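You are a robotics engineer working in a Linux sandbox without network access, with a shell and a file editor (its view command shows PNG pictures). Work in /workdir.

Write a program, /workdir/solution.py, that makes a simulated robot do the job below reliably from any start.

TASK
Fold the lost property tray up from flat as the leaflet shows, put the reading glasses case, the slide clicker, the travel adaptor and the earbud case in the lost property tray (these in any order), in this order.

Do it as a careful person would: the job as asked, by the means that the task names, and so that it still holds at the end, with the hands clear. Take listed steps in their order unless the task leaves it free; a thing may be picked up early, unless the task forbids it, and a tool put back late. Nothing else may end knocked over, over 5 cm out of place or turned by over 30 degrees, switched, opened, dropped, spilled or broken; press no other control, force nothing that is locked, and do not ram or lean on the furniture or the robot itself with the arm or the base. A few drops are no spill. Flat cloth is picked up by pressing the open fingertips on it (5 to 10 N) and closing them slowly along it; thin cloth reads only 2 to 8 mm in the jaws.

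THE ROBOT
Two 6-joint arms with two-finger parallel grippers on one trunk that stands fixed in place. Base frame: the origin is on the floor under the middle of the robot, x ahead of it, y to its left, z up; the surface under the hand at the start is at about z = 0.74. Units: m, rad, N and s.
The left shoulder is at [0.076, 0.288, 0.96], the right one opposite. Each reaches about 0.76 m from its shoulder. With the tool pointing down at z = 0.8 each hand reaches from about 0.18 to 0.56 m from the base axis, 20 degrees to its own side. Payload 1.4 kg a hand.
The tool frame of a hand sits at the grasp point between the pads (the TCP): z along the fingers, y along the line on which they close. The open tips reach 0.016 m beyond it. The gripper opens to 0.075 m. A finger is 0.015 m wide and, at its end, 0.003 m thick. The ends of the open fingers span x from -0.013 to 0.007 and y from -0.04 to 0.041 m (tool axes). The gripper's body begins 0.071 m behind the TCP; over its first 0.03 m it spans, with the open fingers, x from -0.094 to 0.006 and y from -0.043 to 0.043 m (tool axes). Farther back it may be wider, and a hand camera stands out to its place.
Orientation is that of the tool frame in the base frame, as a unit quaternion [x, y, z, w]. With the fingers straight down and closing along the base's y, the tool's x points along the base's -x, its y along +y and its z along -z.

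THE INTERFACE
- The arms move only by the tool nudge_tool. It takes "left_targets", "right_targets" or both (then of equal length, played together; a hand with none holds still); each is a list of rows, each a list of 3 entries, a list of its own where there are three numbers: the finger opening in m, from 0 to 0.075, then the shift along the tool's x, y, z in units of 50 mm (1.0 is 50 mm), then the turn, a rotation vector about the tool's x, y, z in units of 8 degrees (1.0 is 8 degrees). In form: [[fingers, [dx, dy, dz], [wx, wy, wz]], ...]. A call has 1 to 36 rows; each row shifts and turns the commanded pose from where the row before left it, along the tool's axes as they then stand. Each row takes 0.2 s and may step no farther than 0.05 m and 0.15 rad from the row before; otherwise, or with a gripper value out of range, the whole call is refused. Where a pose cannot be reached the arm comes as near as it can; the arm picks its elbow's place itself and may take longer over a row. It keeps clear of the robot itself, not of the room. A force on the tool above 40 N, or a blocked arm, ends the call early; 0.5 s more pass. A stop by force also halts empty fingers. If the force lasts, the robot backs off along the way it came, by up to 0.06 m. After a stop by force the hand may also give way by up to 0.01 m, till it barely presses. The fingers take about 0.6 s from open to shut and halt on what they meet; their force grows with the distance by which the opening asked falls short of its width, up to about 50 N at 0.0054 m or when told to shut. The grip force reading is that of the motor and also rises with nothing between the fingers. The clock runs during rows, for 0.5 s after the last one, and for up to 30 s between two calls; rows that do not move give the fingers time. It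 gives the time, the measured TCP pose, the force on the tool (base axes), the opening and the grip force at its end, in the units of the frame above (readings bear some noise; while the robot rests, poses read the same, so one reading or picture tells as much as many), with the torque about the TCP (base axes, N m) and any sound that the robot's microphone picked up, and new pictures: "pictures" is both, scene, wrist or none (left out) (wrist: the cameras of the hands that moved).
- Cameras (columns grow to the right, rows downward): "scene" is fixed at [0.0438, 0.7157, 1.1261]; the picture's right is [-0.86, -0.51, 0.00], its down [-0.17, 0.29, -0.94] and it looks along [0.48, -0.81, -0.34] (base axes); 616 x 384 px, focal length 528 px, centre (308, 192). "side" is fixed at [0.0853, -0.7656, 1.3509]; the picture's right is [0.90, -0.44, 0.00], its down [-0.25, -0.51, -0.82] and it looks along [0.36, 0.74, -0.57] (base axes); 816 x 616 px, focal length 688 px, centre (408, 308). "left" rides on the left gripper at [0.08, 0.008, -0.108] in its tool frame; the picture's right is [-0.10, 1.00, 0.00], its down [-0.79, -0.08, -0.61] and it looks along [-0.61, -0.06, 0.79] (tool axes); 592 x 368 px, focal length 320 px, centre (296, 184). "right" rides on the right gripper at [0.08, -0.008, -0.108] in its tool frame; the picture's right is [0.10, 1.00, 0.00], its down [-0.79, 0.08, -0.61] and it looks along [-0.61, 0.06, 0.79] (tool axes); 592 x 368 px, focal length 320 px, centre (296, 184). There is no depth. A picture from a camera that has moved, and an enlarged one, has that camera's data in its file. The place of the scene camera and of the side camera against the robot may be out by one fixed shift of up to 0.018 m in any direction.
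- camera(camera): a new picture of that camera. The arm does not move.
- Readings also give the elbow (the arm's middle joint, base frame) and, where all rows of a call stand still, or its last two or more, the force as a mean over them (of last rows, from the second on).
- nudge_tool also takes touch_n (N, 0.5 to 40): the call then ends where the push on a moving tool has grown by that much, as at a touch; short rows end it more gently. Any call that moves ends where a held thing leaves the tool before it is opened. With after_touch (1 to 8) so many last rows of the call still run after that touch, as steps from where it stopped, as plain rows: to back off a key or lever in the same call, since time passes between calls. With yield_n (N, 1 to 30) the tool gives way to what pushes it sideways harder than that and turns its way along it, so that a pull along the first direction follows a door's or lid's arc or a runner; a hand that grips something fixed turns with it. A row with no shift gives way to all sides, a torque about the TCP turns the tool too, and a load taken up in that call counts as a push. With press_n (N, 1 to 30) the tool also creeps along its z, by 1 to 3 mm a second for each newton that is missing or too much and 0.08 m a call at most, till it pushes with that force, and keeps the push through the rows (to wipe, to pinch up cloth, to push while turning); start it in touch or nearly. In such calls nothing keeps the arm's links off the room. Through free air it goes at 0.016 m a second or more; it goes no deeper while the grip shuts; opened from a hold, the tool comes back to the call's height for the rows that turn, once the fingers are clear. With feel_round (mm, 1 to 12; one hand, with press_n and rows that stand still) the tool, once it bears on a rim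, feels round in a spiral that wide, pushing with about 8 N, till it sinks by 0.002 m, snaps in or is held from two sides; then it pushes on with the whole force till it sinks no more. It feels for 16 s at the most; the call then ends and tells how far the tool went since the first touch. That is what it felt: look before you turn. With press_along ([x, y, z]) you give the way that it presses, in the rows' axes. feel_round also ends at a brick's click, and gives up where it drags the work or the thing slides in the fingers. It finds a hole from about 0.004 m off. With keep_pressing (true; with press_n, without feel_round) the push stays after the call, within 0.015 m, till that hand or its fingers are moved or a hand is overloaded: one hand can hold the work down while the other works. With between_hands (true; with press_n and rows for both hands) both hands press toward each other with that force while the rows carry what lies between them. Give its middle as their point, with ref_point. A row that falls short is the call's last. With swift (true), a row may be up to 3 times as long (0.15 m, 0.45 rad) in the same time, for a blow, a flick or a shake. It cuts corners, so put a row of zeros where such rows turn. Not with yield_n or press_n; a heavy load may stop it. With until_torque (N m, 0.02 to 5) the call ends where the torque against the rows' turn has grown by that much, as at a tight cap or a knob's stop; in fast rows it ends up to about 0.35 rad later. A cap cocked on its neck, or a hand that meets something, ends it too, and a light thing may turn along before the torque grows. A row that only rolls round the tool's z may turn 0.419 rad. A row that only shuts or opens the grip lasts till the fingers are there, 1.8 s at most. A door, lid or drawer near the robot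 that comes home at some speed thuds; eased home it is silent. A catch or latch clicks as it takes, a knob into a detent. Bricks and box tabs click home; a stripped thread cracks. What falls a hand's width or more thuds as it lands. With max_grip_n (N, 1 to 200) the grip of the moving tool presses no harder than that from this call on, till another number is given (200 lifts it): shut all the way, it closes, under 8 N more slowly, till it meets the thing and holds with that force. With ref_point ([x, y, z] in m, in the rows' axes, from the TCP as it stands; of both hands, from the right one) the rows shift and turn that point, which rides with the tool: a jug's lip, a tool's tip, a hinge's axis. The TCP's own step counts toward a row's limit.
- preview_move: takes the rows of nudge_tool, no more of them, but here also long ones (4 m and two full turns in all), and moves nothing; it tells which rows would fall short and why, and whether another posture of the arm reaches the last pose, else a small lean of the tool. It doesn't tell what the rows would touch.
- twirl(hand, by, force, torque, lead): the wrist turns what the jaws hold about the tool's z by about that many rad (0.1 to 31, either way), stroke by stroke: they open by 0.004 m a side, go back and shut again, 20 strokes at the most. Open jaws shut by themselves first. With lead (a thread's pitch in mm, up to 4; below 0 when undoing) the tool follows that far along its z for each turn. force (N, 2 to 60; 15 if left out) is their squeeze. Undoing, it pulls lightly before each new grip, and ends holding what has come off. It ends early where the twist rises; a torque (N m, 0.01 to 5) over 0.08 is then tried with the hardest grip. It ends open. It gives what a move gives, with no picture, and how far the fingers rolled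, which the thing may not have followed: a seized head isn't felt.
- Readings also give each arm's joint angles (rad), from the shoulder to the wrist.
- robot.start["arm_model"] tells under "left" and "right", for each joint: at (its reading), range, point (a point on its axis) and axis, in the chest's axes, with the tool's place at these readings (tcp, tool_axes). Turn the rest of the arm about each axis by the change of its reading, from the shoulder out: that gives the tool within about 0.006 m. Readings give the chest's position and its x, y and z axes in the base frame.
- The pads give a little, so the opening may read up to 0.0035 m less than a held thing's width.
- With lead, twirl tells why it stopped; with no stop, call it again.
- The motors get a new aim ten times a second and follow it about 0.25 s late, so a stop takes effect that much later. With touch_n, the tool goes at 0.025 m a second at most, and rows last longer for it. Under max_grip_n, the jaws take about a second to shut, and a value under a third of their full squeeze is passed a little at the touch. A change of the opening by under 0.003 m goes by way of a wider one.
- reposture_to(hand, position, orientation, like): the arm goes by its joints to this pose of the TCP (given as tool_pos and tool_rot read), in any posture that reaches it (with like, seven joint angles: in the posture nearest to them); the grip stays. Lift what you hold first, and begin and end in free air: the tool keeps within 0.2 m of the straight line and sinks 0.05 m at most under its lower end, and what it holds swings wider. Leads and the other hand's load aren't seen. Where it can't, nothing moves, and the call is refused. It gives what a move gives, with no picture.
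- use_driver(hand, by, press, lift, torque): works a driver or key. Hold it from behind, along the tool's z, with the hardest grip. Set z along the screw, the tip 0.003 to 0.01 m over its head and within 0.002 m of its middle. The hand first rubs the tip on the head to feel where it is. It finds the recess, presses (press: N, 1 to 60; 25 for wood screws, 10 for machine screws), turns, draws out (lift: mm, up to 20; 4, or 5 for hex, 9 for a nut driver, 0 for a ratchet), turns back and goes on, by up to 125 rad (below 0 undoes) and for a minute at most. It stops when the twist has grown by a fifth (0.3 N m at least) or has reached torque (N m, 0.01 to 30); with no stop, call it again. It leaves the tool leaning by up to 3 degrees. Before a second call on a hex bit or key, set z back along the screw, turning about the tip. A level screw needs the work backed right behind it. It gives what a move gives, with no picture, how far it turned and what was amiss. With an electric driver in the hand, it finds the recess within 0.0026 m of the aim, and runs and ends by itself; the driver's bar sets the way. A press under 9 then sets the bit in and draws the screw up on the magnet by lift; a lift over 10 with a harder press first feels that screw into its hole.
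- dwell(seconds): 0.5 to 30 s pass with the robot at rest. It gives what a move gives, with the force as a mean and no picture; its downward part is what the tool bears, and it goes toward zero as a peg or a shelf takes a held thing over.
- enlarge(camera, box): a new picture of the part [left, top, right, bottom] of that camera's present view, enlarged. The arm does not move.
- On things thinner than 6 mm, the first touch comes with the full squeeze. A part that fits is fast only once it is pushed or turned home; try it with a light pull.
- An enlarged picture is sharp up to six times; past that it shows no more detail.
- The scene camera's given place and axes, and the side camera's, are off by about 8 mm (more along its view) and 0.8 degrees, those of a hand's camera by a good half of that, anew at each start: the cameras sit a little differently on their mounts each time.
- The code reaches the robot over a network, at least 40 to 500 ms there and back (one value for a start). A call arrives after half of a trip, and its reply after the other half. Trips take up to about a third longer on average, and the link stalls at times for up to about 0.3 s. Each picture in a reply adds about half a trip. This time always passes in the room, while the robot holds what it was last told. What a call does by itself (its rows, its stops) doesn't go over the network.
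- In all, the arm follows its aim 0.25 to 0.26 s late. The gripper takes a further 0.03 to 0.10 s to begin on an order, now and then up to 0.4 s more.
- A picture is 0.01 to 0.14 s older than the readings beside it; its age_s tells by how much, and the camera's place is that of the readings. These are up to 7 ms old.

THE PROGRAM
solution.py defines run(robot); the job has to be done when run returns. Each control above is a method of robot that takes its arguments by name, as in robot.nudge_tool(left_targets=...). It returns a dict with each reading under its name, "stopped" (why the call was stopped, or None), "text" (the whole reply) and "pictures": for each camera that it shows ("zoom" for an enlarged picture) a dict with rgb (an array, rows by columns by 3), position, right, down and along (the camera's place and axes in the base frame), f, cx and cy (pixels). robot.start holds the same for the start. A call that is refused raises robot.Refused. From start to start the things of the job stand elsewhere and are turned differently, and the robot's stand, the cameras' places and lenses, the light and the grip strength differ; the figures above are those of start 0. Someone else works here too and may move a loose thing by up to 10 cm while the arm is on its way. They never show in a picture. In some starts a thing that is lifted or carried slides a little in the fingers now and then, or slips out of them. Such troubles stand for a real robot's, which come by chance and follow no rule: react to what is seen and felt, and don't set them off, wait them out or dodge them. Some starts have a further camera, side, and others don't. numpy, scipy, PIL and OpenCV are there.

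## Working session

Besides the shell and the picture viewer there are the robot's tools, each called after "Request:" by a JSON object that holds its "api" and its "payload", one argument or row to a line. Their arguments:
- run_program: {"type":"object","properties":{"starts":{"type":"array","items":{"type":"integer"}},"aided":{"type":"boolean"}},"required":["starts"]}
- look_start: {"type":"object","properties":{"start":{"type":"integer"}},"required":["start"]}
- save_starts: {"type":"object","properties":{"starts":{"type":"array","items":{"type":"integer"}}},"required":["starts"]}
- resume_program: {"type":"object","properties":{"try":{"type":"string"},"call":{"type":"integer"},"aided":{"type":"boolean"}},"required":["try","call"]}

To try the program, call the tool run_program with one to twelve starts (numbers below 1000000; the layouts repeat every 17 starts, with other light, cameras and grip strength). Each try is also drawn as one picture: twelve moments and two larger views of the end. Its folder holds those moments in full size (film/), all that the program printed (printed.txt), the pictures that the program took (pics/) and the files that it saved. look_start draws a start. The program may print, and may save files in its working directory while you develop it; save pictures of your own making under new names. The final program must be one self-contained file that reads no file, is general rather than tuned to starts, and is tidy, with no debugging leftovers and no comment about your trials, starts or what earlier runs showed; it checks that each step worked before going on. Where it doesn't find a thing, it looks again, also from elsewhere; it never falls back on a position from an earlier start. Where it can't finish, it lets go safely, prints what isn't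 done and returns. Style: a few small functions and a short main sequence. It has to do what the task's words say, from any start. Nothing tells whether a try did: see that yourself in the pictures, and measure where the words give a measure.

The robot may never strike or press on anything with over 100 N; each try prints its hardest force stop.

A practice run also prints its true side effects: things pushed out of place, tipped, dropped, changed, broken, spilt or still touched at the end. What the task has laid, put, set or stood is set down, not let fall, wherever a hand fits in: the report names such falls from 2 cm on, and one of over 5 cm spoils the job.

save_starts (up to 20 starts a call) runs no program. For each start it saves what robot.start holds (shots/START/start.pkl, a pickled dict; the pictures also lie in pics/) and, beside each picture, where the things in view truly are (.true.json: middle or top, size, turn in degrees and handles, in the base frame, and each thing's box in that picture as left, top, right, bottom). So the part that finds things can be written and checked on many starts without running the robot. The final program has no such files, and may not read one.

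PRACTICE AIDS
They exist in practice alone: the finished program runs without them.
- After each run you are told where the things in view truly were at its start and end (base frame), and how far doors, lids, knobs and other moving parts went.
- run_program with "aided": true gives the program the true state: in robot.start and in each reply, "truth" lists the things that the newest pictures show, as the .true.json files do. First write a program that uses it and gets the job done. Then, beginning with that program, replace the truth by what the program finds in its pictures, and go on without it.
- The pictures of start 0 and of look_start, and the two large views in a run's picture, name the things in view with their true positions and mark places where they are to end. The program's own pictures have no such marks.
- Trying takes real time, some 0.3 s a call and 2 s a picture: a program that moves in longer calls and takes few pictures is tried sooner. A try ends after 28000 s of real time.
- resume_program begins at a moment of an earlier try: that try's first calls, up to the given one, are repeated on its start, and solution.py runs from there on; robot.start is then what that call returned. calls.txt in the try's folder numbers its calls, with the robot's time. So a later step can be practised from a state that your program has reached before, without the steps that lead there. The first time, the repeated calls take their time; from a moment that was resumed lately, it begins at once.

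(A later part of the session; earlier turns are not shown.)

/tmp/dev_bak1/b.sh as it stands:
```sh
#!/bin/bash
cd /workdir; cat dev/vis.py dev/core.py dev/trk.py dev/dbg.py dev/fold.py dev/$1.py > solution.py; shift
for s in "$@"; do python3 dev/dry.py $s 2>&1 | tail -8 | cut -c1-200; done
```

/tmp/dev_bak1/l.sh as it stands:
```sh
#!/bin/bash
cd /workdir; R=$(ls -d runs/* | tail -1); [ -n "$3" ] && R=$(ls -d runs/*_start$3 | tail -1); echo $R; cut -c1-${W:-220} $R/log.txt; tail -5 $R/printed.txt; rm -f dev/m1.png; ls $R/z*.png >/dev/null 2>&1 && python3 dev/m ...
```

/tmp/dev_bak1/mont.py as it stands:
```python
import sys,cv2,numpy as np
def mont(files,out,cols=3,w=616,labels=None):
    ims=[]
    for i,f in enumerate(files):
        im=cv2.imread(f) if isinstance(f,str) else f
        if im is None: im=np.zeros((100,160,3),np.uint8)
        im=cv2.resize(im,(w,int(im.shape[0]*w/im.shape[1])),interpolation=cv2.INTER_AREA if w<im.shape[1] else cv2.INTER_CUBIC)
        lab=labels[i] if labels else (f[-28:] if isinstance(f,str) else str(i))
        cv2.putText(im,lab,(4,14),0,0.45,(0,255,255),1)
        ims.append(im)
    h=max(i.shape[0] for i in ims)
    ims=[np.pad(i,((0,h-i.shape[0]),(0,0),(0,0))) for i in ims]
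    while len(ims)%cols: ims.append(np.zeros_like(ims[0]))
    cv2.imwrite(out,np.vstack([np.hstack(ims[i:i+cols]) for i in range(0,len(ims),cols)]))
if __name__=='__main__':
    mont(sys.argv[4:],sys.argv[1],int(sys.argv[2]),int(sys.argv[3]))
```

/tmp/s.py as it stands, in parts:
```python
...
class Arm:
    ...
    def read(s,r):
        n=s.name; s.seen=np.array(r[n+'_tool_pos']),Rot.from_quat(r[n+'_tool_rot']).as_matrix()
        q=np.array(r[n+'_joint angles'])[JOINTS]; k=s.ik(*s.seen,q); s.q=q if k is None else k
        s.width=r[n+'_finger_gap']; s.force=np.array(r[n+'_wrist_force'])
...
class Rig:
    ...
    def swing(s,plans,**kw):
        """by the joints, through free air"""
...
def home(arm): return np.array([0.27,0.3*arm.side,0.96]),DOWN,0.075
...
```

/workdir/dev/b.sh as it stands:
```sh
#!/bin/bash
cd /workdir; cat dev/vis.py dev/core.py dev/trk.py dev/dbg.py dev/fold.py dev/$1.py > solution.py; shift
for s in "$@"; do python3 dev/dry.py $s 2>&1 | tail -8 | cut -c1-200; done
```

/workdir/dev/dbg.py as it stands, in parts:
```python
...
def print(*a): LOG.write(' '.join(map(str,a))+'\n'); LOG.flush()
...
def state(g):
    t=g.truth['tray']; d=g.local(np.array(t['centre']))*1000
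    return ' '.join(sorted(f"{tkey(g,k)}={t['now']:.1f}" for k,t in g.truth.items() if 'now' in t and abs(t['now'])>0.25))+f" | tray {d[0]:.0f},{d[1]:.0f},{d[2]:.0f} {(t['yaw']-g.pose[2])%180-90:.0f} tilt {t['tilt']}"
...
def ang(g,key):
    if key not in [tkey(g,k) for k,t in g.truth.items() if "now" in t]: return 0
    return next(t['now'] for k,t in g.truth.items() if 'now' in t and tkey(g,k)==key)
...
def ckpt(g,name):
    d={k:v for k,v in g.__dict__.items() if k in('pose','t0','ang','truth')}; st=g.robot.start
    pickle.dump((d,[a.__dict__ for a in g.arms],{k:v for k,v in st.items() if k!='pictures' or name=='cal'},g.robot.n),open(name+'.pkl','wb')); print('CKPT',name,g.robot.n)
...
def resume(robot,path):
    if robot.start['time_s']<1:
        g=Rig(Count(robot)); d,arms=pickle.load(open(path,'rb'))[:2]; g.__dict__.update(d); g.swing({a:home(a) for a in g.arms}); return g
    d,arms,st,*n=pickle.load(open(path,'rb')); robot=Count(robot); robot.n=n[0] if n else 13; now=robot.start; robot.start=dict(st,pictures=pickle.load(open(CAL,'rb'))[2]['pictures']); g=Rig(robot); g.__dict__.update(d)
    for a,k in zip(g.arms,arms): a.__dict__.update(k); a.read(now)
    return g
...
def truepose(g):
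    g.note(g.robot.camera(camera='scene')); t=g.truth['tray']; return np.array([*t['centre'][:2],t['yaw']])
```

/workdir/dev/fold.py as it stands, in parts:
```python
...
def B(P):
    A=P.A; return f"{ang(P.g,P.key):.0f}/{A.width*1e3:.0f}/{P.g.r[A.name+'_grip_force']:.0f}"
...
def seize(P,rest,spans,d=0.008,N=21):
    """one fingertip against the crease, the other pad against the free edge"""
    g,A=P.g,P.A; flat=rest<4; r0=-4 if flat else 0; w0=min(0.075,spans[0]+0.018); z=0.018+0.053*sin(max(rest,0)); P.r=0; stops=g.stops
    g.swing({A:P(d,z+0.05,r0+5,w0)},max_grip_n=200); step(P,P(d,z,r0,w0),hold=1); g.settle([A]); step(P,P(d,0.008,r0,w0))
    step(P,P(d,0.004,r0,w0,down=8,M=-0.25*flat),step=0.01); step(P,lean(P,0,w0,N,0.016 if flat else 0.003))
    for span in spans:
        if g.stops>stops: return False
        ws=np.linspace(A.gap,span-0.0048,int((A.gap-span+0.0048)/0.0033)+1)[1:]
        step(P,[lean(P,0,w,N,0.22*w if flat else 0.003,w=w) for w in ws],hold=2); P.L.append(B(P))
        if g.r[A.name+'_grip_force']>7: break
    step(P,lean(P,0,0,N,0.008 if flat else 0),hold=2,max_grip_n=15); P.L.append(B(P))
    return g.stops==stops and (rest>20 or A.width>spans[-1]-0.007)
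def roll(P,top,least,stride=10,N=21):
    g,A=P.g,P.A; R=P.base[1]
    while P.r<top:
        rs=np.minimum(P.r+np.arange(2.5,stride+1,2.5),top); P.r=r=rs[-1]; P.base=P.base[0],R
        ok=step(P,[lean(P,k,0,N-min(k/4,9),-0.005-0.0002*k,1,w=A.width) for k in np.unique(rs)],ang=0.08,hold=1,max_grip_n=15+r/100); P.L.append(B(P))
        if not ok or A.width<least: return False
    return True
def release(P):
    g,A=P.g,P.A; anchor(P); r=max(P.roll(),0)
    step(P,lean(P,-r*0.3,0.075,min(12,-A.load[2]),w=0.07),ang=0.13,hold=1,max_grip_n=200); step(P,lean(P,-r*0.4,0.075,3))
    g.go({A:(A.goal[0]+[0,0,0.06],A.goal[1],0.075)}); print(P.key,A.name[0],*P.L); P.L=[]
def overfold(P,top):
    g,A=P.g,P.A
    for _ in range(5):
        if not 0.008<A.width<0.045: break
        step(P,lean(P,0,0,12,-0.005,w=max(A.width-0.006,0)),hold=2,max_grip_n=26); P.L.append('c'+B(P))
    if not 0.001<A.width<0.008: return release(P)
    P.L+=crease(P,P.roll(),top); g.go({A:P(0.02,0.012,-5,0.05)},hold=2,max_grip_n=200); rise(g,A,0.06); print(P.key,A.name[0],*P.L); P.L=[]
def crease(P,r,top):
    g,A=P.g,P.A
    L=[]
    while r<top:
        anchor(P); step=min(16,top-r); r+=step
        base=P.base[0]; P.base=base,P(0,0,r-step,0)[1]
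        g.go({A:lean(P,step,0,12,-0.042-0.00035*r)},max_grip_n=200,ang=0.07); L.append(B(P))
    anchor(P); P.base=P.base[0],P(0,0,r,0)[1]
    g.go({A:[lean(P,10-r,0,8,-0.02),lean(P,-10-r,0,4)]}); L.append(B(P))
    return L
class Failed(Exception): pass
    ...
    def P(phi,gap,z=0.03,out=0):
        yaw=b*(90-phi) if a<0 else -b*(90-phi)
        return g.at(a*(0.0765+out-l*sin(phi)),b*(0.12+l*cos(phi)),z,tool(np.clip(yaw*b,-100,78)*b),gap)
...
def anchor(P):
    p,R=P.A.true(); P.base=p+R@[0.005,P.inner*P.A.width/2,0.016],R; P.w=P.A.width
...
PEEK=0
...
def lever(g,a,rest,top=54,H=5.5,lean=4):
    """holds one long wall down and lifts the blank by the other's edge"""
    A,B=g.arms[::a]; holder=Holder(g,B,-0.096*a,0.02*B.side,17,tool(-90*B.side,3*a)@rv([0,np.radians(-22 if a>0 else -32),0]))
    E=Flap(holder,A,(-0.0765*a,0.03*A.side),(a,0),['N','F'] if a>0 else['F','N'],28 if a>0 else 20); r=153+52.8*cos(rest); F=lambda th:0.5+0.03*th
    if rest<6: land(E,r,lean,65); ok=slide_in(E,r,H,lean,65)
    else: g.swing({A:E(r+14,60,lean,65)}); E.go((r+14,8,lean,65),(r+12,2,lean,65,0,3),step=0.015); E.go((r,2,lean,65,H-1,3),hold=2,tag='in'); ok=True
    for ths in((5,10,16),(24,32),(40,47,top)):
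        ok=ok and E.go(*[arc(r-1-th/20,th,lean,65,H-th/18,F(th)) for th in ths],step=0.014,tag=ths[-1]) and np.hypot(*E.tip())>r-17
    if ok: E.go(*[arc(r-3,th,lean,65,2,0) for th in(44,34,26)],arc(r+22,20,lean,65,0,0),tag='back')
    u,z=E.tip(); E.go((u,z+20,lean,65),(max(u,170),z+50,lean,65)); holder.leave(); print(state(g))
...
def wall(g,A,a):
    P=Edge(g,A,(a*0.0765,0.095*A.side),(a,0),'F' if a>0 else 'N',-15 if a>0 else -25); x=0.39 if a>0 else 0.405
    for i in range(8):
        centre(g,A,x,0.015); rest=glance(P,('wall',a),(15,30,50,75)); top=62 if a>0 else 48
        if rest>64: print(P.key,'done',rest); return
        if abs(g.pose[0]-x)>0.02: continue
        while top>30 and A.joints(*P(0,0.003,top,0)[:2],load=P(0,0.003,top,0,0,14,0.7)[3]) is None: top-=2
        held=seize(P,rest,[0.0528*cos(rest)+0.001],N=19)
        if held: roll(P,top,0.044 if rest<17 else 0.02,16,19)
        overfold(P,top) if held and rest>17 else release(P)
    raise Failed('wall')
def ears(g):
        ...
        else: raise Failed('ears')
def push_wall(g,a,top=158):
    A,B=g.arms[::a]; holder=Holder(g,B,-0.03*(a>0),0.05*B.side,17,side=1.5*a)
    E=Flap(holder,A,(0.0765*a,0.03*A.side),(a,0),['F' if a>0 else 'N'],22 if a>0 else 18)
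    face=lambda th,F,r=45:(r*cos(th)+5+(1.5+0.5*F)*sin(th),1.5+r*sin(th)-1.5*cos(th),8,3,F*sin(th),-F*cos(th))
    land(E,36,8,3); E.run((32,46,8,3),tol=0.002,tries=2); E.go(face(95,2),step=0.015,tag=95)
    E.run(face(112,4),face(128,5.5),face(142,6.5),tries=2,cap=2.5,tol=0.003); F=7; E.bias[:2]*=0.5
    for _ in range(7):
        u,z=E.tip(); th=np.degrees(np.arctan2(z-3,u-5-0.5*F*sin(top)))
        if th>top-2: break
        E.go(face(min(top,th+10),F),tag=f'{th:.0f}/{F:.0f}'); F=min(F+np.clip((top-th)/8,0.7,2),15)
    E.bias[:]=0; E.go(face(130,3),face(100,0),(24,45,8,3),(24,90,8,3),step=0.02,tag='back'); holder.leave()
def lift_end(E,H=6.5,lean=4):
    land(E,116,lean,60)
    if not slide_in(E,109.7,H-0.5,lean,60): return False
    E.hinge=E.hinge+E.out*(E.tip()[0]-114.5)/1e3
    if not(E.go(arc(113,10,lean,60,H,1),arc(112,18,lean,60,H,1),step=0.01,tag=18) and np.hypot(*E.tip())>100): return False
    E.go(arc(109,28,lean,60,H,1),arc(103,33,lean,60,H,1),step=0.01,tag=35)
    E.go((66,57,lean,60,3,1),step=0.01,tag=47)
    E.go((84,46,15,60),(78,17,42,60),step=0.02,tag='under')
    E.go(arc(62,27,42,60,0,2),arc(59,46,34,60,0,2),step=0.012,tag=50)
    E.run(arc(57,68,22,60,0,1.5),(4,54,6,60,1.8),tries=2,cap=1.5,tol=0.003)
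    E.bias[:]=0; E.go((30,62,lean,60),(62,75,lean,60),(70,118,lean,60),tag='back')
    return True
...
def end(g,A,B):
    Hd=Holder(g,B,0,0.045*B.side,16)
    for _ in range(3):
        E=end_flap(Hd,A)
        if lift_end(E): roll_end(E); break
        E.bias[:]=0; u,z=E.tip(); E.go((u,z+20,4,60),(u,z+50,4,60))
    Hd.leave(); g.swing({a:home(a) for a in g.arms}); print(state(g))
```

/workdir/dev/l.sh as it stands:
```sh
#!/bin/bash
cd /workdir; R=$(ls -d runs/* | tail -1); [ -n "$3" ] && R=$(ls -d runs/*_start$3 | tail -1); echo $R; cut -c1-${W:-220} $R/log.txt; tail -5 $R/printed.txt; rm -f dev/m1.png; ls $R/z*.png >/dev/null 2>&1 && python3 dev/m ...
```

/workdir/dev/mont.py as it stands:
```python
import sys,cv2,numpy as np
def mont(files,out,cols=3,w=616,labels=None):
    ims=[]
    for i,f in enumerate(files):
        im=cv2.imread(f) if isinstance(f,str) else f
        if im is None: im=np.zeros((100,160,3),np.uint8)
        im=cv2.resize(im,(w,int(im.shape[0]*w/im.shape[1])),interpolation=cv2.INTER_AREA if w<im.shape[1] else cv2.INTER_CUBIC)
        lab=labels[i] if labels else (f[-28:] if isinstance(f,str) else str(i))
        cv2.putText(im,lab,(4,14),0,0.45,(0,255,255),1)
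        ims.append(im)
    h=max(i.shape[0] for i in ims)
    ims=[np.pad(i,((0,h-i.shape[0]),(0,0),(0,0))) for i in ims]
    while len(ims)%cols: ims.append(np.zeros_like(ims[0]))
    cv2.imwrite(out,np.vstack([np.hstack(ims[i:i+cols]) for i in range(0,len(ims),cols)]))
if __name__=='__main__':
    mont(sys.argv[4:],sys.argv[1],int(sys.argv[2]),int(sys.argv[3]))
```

```bash
cd /workdir; python3 - <<'E'
s=open('dev/fold.py').read()
a=s.index("def push_wall("); b=s.index("def lift_end(")
open('dev/push.py','w').write(s[a:b]); s=s[:a]+s[b:]
s=s.replace("0.22*w if flat else 0.003,w=w) for w in ws],hold=2)","0.22*w if flat else 0.003,w=w) for w in ws],hold=2,max_grip_n=10)")
s=s.replace("0.008 if flat else 0),hold=2,max_grip_n=15)","0.008 if flat else 0),hold=2,max_grip_n=11)").replace("max_grip_n=15+r/100","max_grip_n=min(10+r/5,15+r/100)")
s=s.replace("    anchor(P); P.base=P.base[0],P(0,0,r,0)[1]\n","    g.robot.dwell(seconds=15 if P.key=='F' else 30); L.append(B(P)); anchor(P); P.base=P.base[0],P(0,0,r,0)[1]\n")
s=s.replace("overfold(P,top) if held and rest>17 else release(P)","overfold(P,top) if held and rest>27 else release(P)")
s=s.replace("H-th/18,F(th)","H-th/100,F(th)")
open('dev/fold.py','w').write(s)
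E
cat > dev/e45.py <<'E'
def run(robot):
    g=resume(robot,'/workdir/runs/082_start11/lever.pkl'); L,R=g.arms
    global PEEK; keys=[('wall',-1),('wall',1)]
    try:
        for a in(1,-1): wall(g,L,a)
        g.swing({L:home(L)}); print(state(g)); ckpt(g,'walls')
        if min(ang(g,'F'),ang(g,'N'))<80 and robot.start['time_s']>1: return
        ears(g); print(state(g)); ckpt(g,'ears'); off=g.pose-truepose(g); PEEK=1
        for A,B in((R,L),(L,R)): g.pose=truepose(g)+off; end(g,A,B)
    except (Unreachable,Failed) as e: print(e)
E
dev/b.sh e45 11
```

```text
dry done; closest (0.041, 50) calls 209
```

Request:
{"api": "resume_program", "payload": {
  "try": "082_start11",
  "call": 102,
  "aided": true
}}

```text
start 11: the program ran to its end; ended at 388 s after 83 calls; force stops 0; side effects: none; picture: runs/089_start11/film.png
truly, at the start (base frame, m): lost property tray middle [0.368, 0.009, 0.741], turned -74.0 degrees; reading glasses case middle [0.391, 0.394, 0.756], turned -175.0 degrees; lost property tray inside top [0.372, 0.01, 0.743], turned -74.0 degrees; slide clicker middle [0.329, -0.398, 0.75], turned -16.0 degrees; travel adaptor middle [0.238, -0.315, 0.759], turned 21.0 degrees; earbud case middle [0.224, 0.302, 0.752], turned 58.0 degrees; lost property tray right front ear middle [0.314, -0.168, 0.741], turned to 0.0 degrees (shut 90.0, open 0.0); lost property tray front wall middle [0.269, -0.02, 0.741], turned to 0.0 degrees (shut 90.0, open 0.0); lost property tray right outer wall middle [0.411, -0.135, 0.741], turned to 0.0 degrees (shut 90.0, open 0.0); lost property tray left outer wall middle [0.326, 0.153, 0.741], turned to 0.0 degrees (shut 90.0, open 0.0); lost property tray left wall top middle [0.317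, 0.182, 0.741], turned to 0.0 degrees (shut 90.0, open 0.0); lost property tray right wall top middle [0.419, -0.163, 0.741], turned to 0.0 degrees (shut 90.0, open 0.0); lost property tray left inner wall middle [0.309, 0.21, 0.741], turned to 0.0 degrees (shut 90.0, open 0.0); lost property tray left front ear middle [0.227, 0.128, 0.741], turned to 0.0 degrees (shut 90.0, open 0.0); lost property tray right inner wall middle [0.427, -0.191, 0.741], turned to 0.0 degrees (shut 90.0, open 0.0); lost property tray left back ear middle [0.422, 0.186, 0.741], turned to 0.0 degrees (shut 90.0, open 0.0)
truly, at the end (base frame, m): lost property tray middle [0.39, 0.007, 0.741], turned -89.0 degrees; reading glasses case middle [0.391, 0.394, 0.756], turned -175.0 degrees; lost property tray inside top [0.394, 0.007, 0.743], turned -89.0 degrees; slide clicker middle [0.329, -0.398, 0.75], turned -16.0 degrees; travel adaptor middle [0.238, -0.315, 0.759], turned 21.0 degrees; earbud case middle [0.224, 0.302, 0.752], turned 58.0 degrees; lost property tray left front ear middle [0.305, 0.16, 0.766], turned to -1.4 degrees (shut 90.0, open 0.0); lost property tray left inner wall middle [0.387, 0.216, 0.743], turned to -0.0 degrees (shut 90.0, open 0.0); lost property tray right front ear middle [0.311, -0.149, 0.766], turned to -0.1 degrees (shut 90.0, open 0.0); lost property tray left wall top middle [0.387, 0.187, 0.742], turned to 0.0 degrees (shut 90.0, open 0.0); lost property tray right inner wall middle [0.393, -0.203, 0.742], turned to -0.0 degrees (shut 90.0, open 0.0); lost property tray left outer wall middle [0.388, 0.157, 0.742], turned to 0.9 degrees (shut 90.0, open 0.0); lost property tray right wall top middle [0.392, -0.173, 0.742], turned to -0.0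 degrees (shut 90.0, open 0.0); lost property tray right outer wall middle [0.392, -0.143, 0.742], turned to 0.0 degrees (shut 90.0, open 0.0); lost property tray left back ear middle [0.473, 0.162, 0.766], turned to -7.4 degrees (shut 90.0, open 0.0); lost property tray right back ear middle [0.477, -0.146, 0.766], turned to -7.5 degrees (shut 90.0, open 0.0)
truly, parts that move: lost property tray right front ear turns from 90 (shut) to 0 (open) degrees: 0 at the start, -0.1 to 0 on the way, -0.1 at the end; lost property tray front wall turns from 90 (shut) to 0 (open) degrees: 0 at the start, 0 to 132.7 on the way, 78.8 at the end; lost property tray right outer wall turns from 90 (shut) to 0 (open) degrees: 0 at the start, 0 to 0.5 on the way, 0 at the end; lost property tray left outer wall turns from 90 (shut) to 0 (open) degrees: 0 at the start, 0 to 1.3 on the way, 0.9 at the end; lost property tray left wall top turns from 90 (shut) to 0 (open) degrees: 0 at the start, 0 to 0 on the way, 0 at the end; lost property tray right wall top turns from 90 (shut) to 0 (open) degrees: 0 at the start, 0 to 0 on the way, -0 at the end; lost property tray left inner wall turns from 90 (shut) to 0 (open) degrees: 0 at the start, 0 to 0 on the way, -0 at the end; lost property tray left front ear turns from 90 (shut) to 0 (open) degrees: 0 at the start, -1.6 to 0.4 on the way, -1.4 at the end
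```

```bash
cd /workdir; W=130 dev/l.sh 2 600
```

```text
runs/089_start11
F l 18/59/10 18/59/9 34/48/13 48/48/9 63/46/12 79/46/10 81/47/11
F l 58/35/4 78/14/5 99/2/42 114/2/52 127/3/52 140/5/51 142/6/52 142/6/52 81/2/52
F done 82.27990951390052
N l 24/51/9 24/51/9 39/47/8 54/46/10 70/45/10 74/43/10
N l 49/39/4 66/22/6 100/2/23 114/3/23 126/3/52 128/3/51 128/3/51 80/2/52
N done 80.30853078168292
F=80.9 N=78.8 eFL=-7.4 eFR=-7.5 eNL=-1.4 oL=0.9 | tray -4,-8,1 -2 tilt 0
CKPT walls 185
```

```bash
cd /workdir; ls dev; wc -l dev/*.py; cat dev/b.sh; cat dev/e45.py; ls runs | tail -5
```

```text
b.sh
cal1.py
cal2.py
calout.pkl
col.py
core.py
dbg.py
dims.py
dry.py
e1.py
e10.py
e11.py
e12.py
e13.py
e14.py
e15.py
e16.py
e17.py
e18.py
e19.py
e2.py
e20.py
e21.py
e22.py
e23.py
e24.py
e25.py
e26.py
e27.py
e28.py
e29.py
e3.py
e30.py
e31.py
e32.py
e33.py
e34.py
e35.py
e36.py
e37.py
e38.py
e39.py
e4.py
e40.py
e41.py
e42.py
e43.py
e44.py
e45.py
e5.py
e6.py
e7.py
e8.py
e9.py
ends.py
flap.py
fold.py
kin.py
l.sh
lib0.py
mont.py
pair.py
push.py
reach.py
rect.py
summ.py
sv.py
t1.py
t10.py
t11.py
t2.py
t3.py
t4.py
t5.py
t6.py
t7.py
t8.py
t9.py
tips.py
top.py
trk.py
tt.py
vis.py
    14 dev/cal1.py
    35 dev/cal2.py
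    24 dev/col.py
   218 dev/core.py
    63 dev/dbg.py
    14 dev/dims.py
    39 dev/dry.py
    24 dev/e1.py
    36 dev/e10.py
    23 dev/e11.py
    28 dev/e12.py
    37 dev/e13.py
    31 dev/e14.py
    25 dev/e15.py
    45 dev/e16.py
    86 dev/e17.py
    20 dev/e18.py
   111 dev/e19.py
    20 dev/e2.py
     7 dev/e20.py
    13 dev/e21.py
    35 dev/e22.py
    27 dev/e23.py
    27 dev/e24.py
    20 dev/e25.py
    21 dev/e26.py
    23 dev/e27.py
     8 dev/e28.py
     9 dev/e29.py
    13 dev/e3.py
     9 dev/e30.py
    25 dev/e31.py
     6 dev/e32.py
    27 dev/e33.py
    21 dev/e34.py
    34 dev/e35.py
    20 dev/e36.py
    10 dev/e37.py
    28 dev/e38.py
    22 dev/e39.py
    18 dev/e4.py
     8 dev/e40.py
     9 dev/e41.py
    10 dev/e42.py
    14 dev/e43.py
     4 dev/e44.py
    10 dev/e45.py
    17 dev/e5.py
    15 dev/e6.py
    18 dev/e7.py
    28 dev/e8.py
    29 dev/e9.py
    51 dev/ends.py
   107 dev/flap.py
   260 dev/fold.py
    23 dev/kin.py
    67 dev/lib0.py
    16 dev/mont.py
    14 dev/pair.py
    11 dev/push.py
    13 dev/reach.py
    10 dev/rect.py
    10 dev/summ.py
     5 dev/sv.py
    11 dev/t1.py
    12 dev/t10.py
    14 dev/t11.py
    36 dev/t2.py
    28 dev/t3.py
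    20 dev/t4.py
     9 dev/t5.py
     8 dev/t6.py
     9 dev/t7.py
     5 dev/t8.py
    18 dev/t9.py
    44 dev/tips.py
    16 dev/top.py
    22 dev/trk.py
    15 dev/tt.py
   125 dev/vis.py
  2457 total
#!/bin/bash
cd /workdir; cat dev/vis.py dev/core.py dev/trk.py dev/dbg.py dev/fold.py dev/$1.py > solution.py; shift
for s in "$@"; do python3 dev/dry.py $s 2>&1 | tail -8 | cut -c1-200; done
def run(robot):
    g=resume(robot,'/workdir/runs/082_start11/lever.pkl'); L,R=g.arms
    global PEEK; keys=[('wall',-1),('wall',1)]
    try:
        for a in(1,-1): wall(g,L,a)
        g.swing({L:home(L)}); print(state(g)); ckpt(g,'walls')
        if min(ang(g,'F'),ang(g,'N'))<80 and robot.start['time_s']>1: return
        ears(g); print(state(g)); ckpt(g,'ears'); off=g.pose-truepose(g); PEEK=1
        for A,B in((R,L),(L,R)): g.pose=truepose(g)+off; end(g,A,B)
    except (Unreachable,Failed) as e: print(e)
085_start11
086_start11
087_start11
088_start11
089_start11
```

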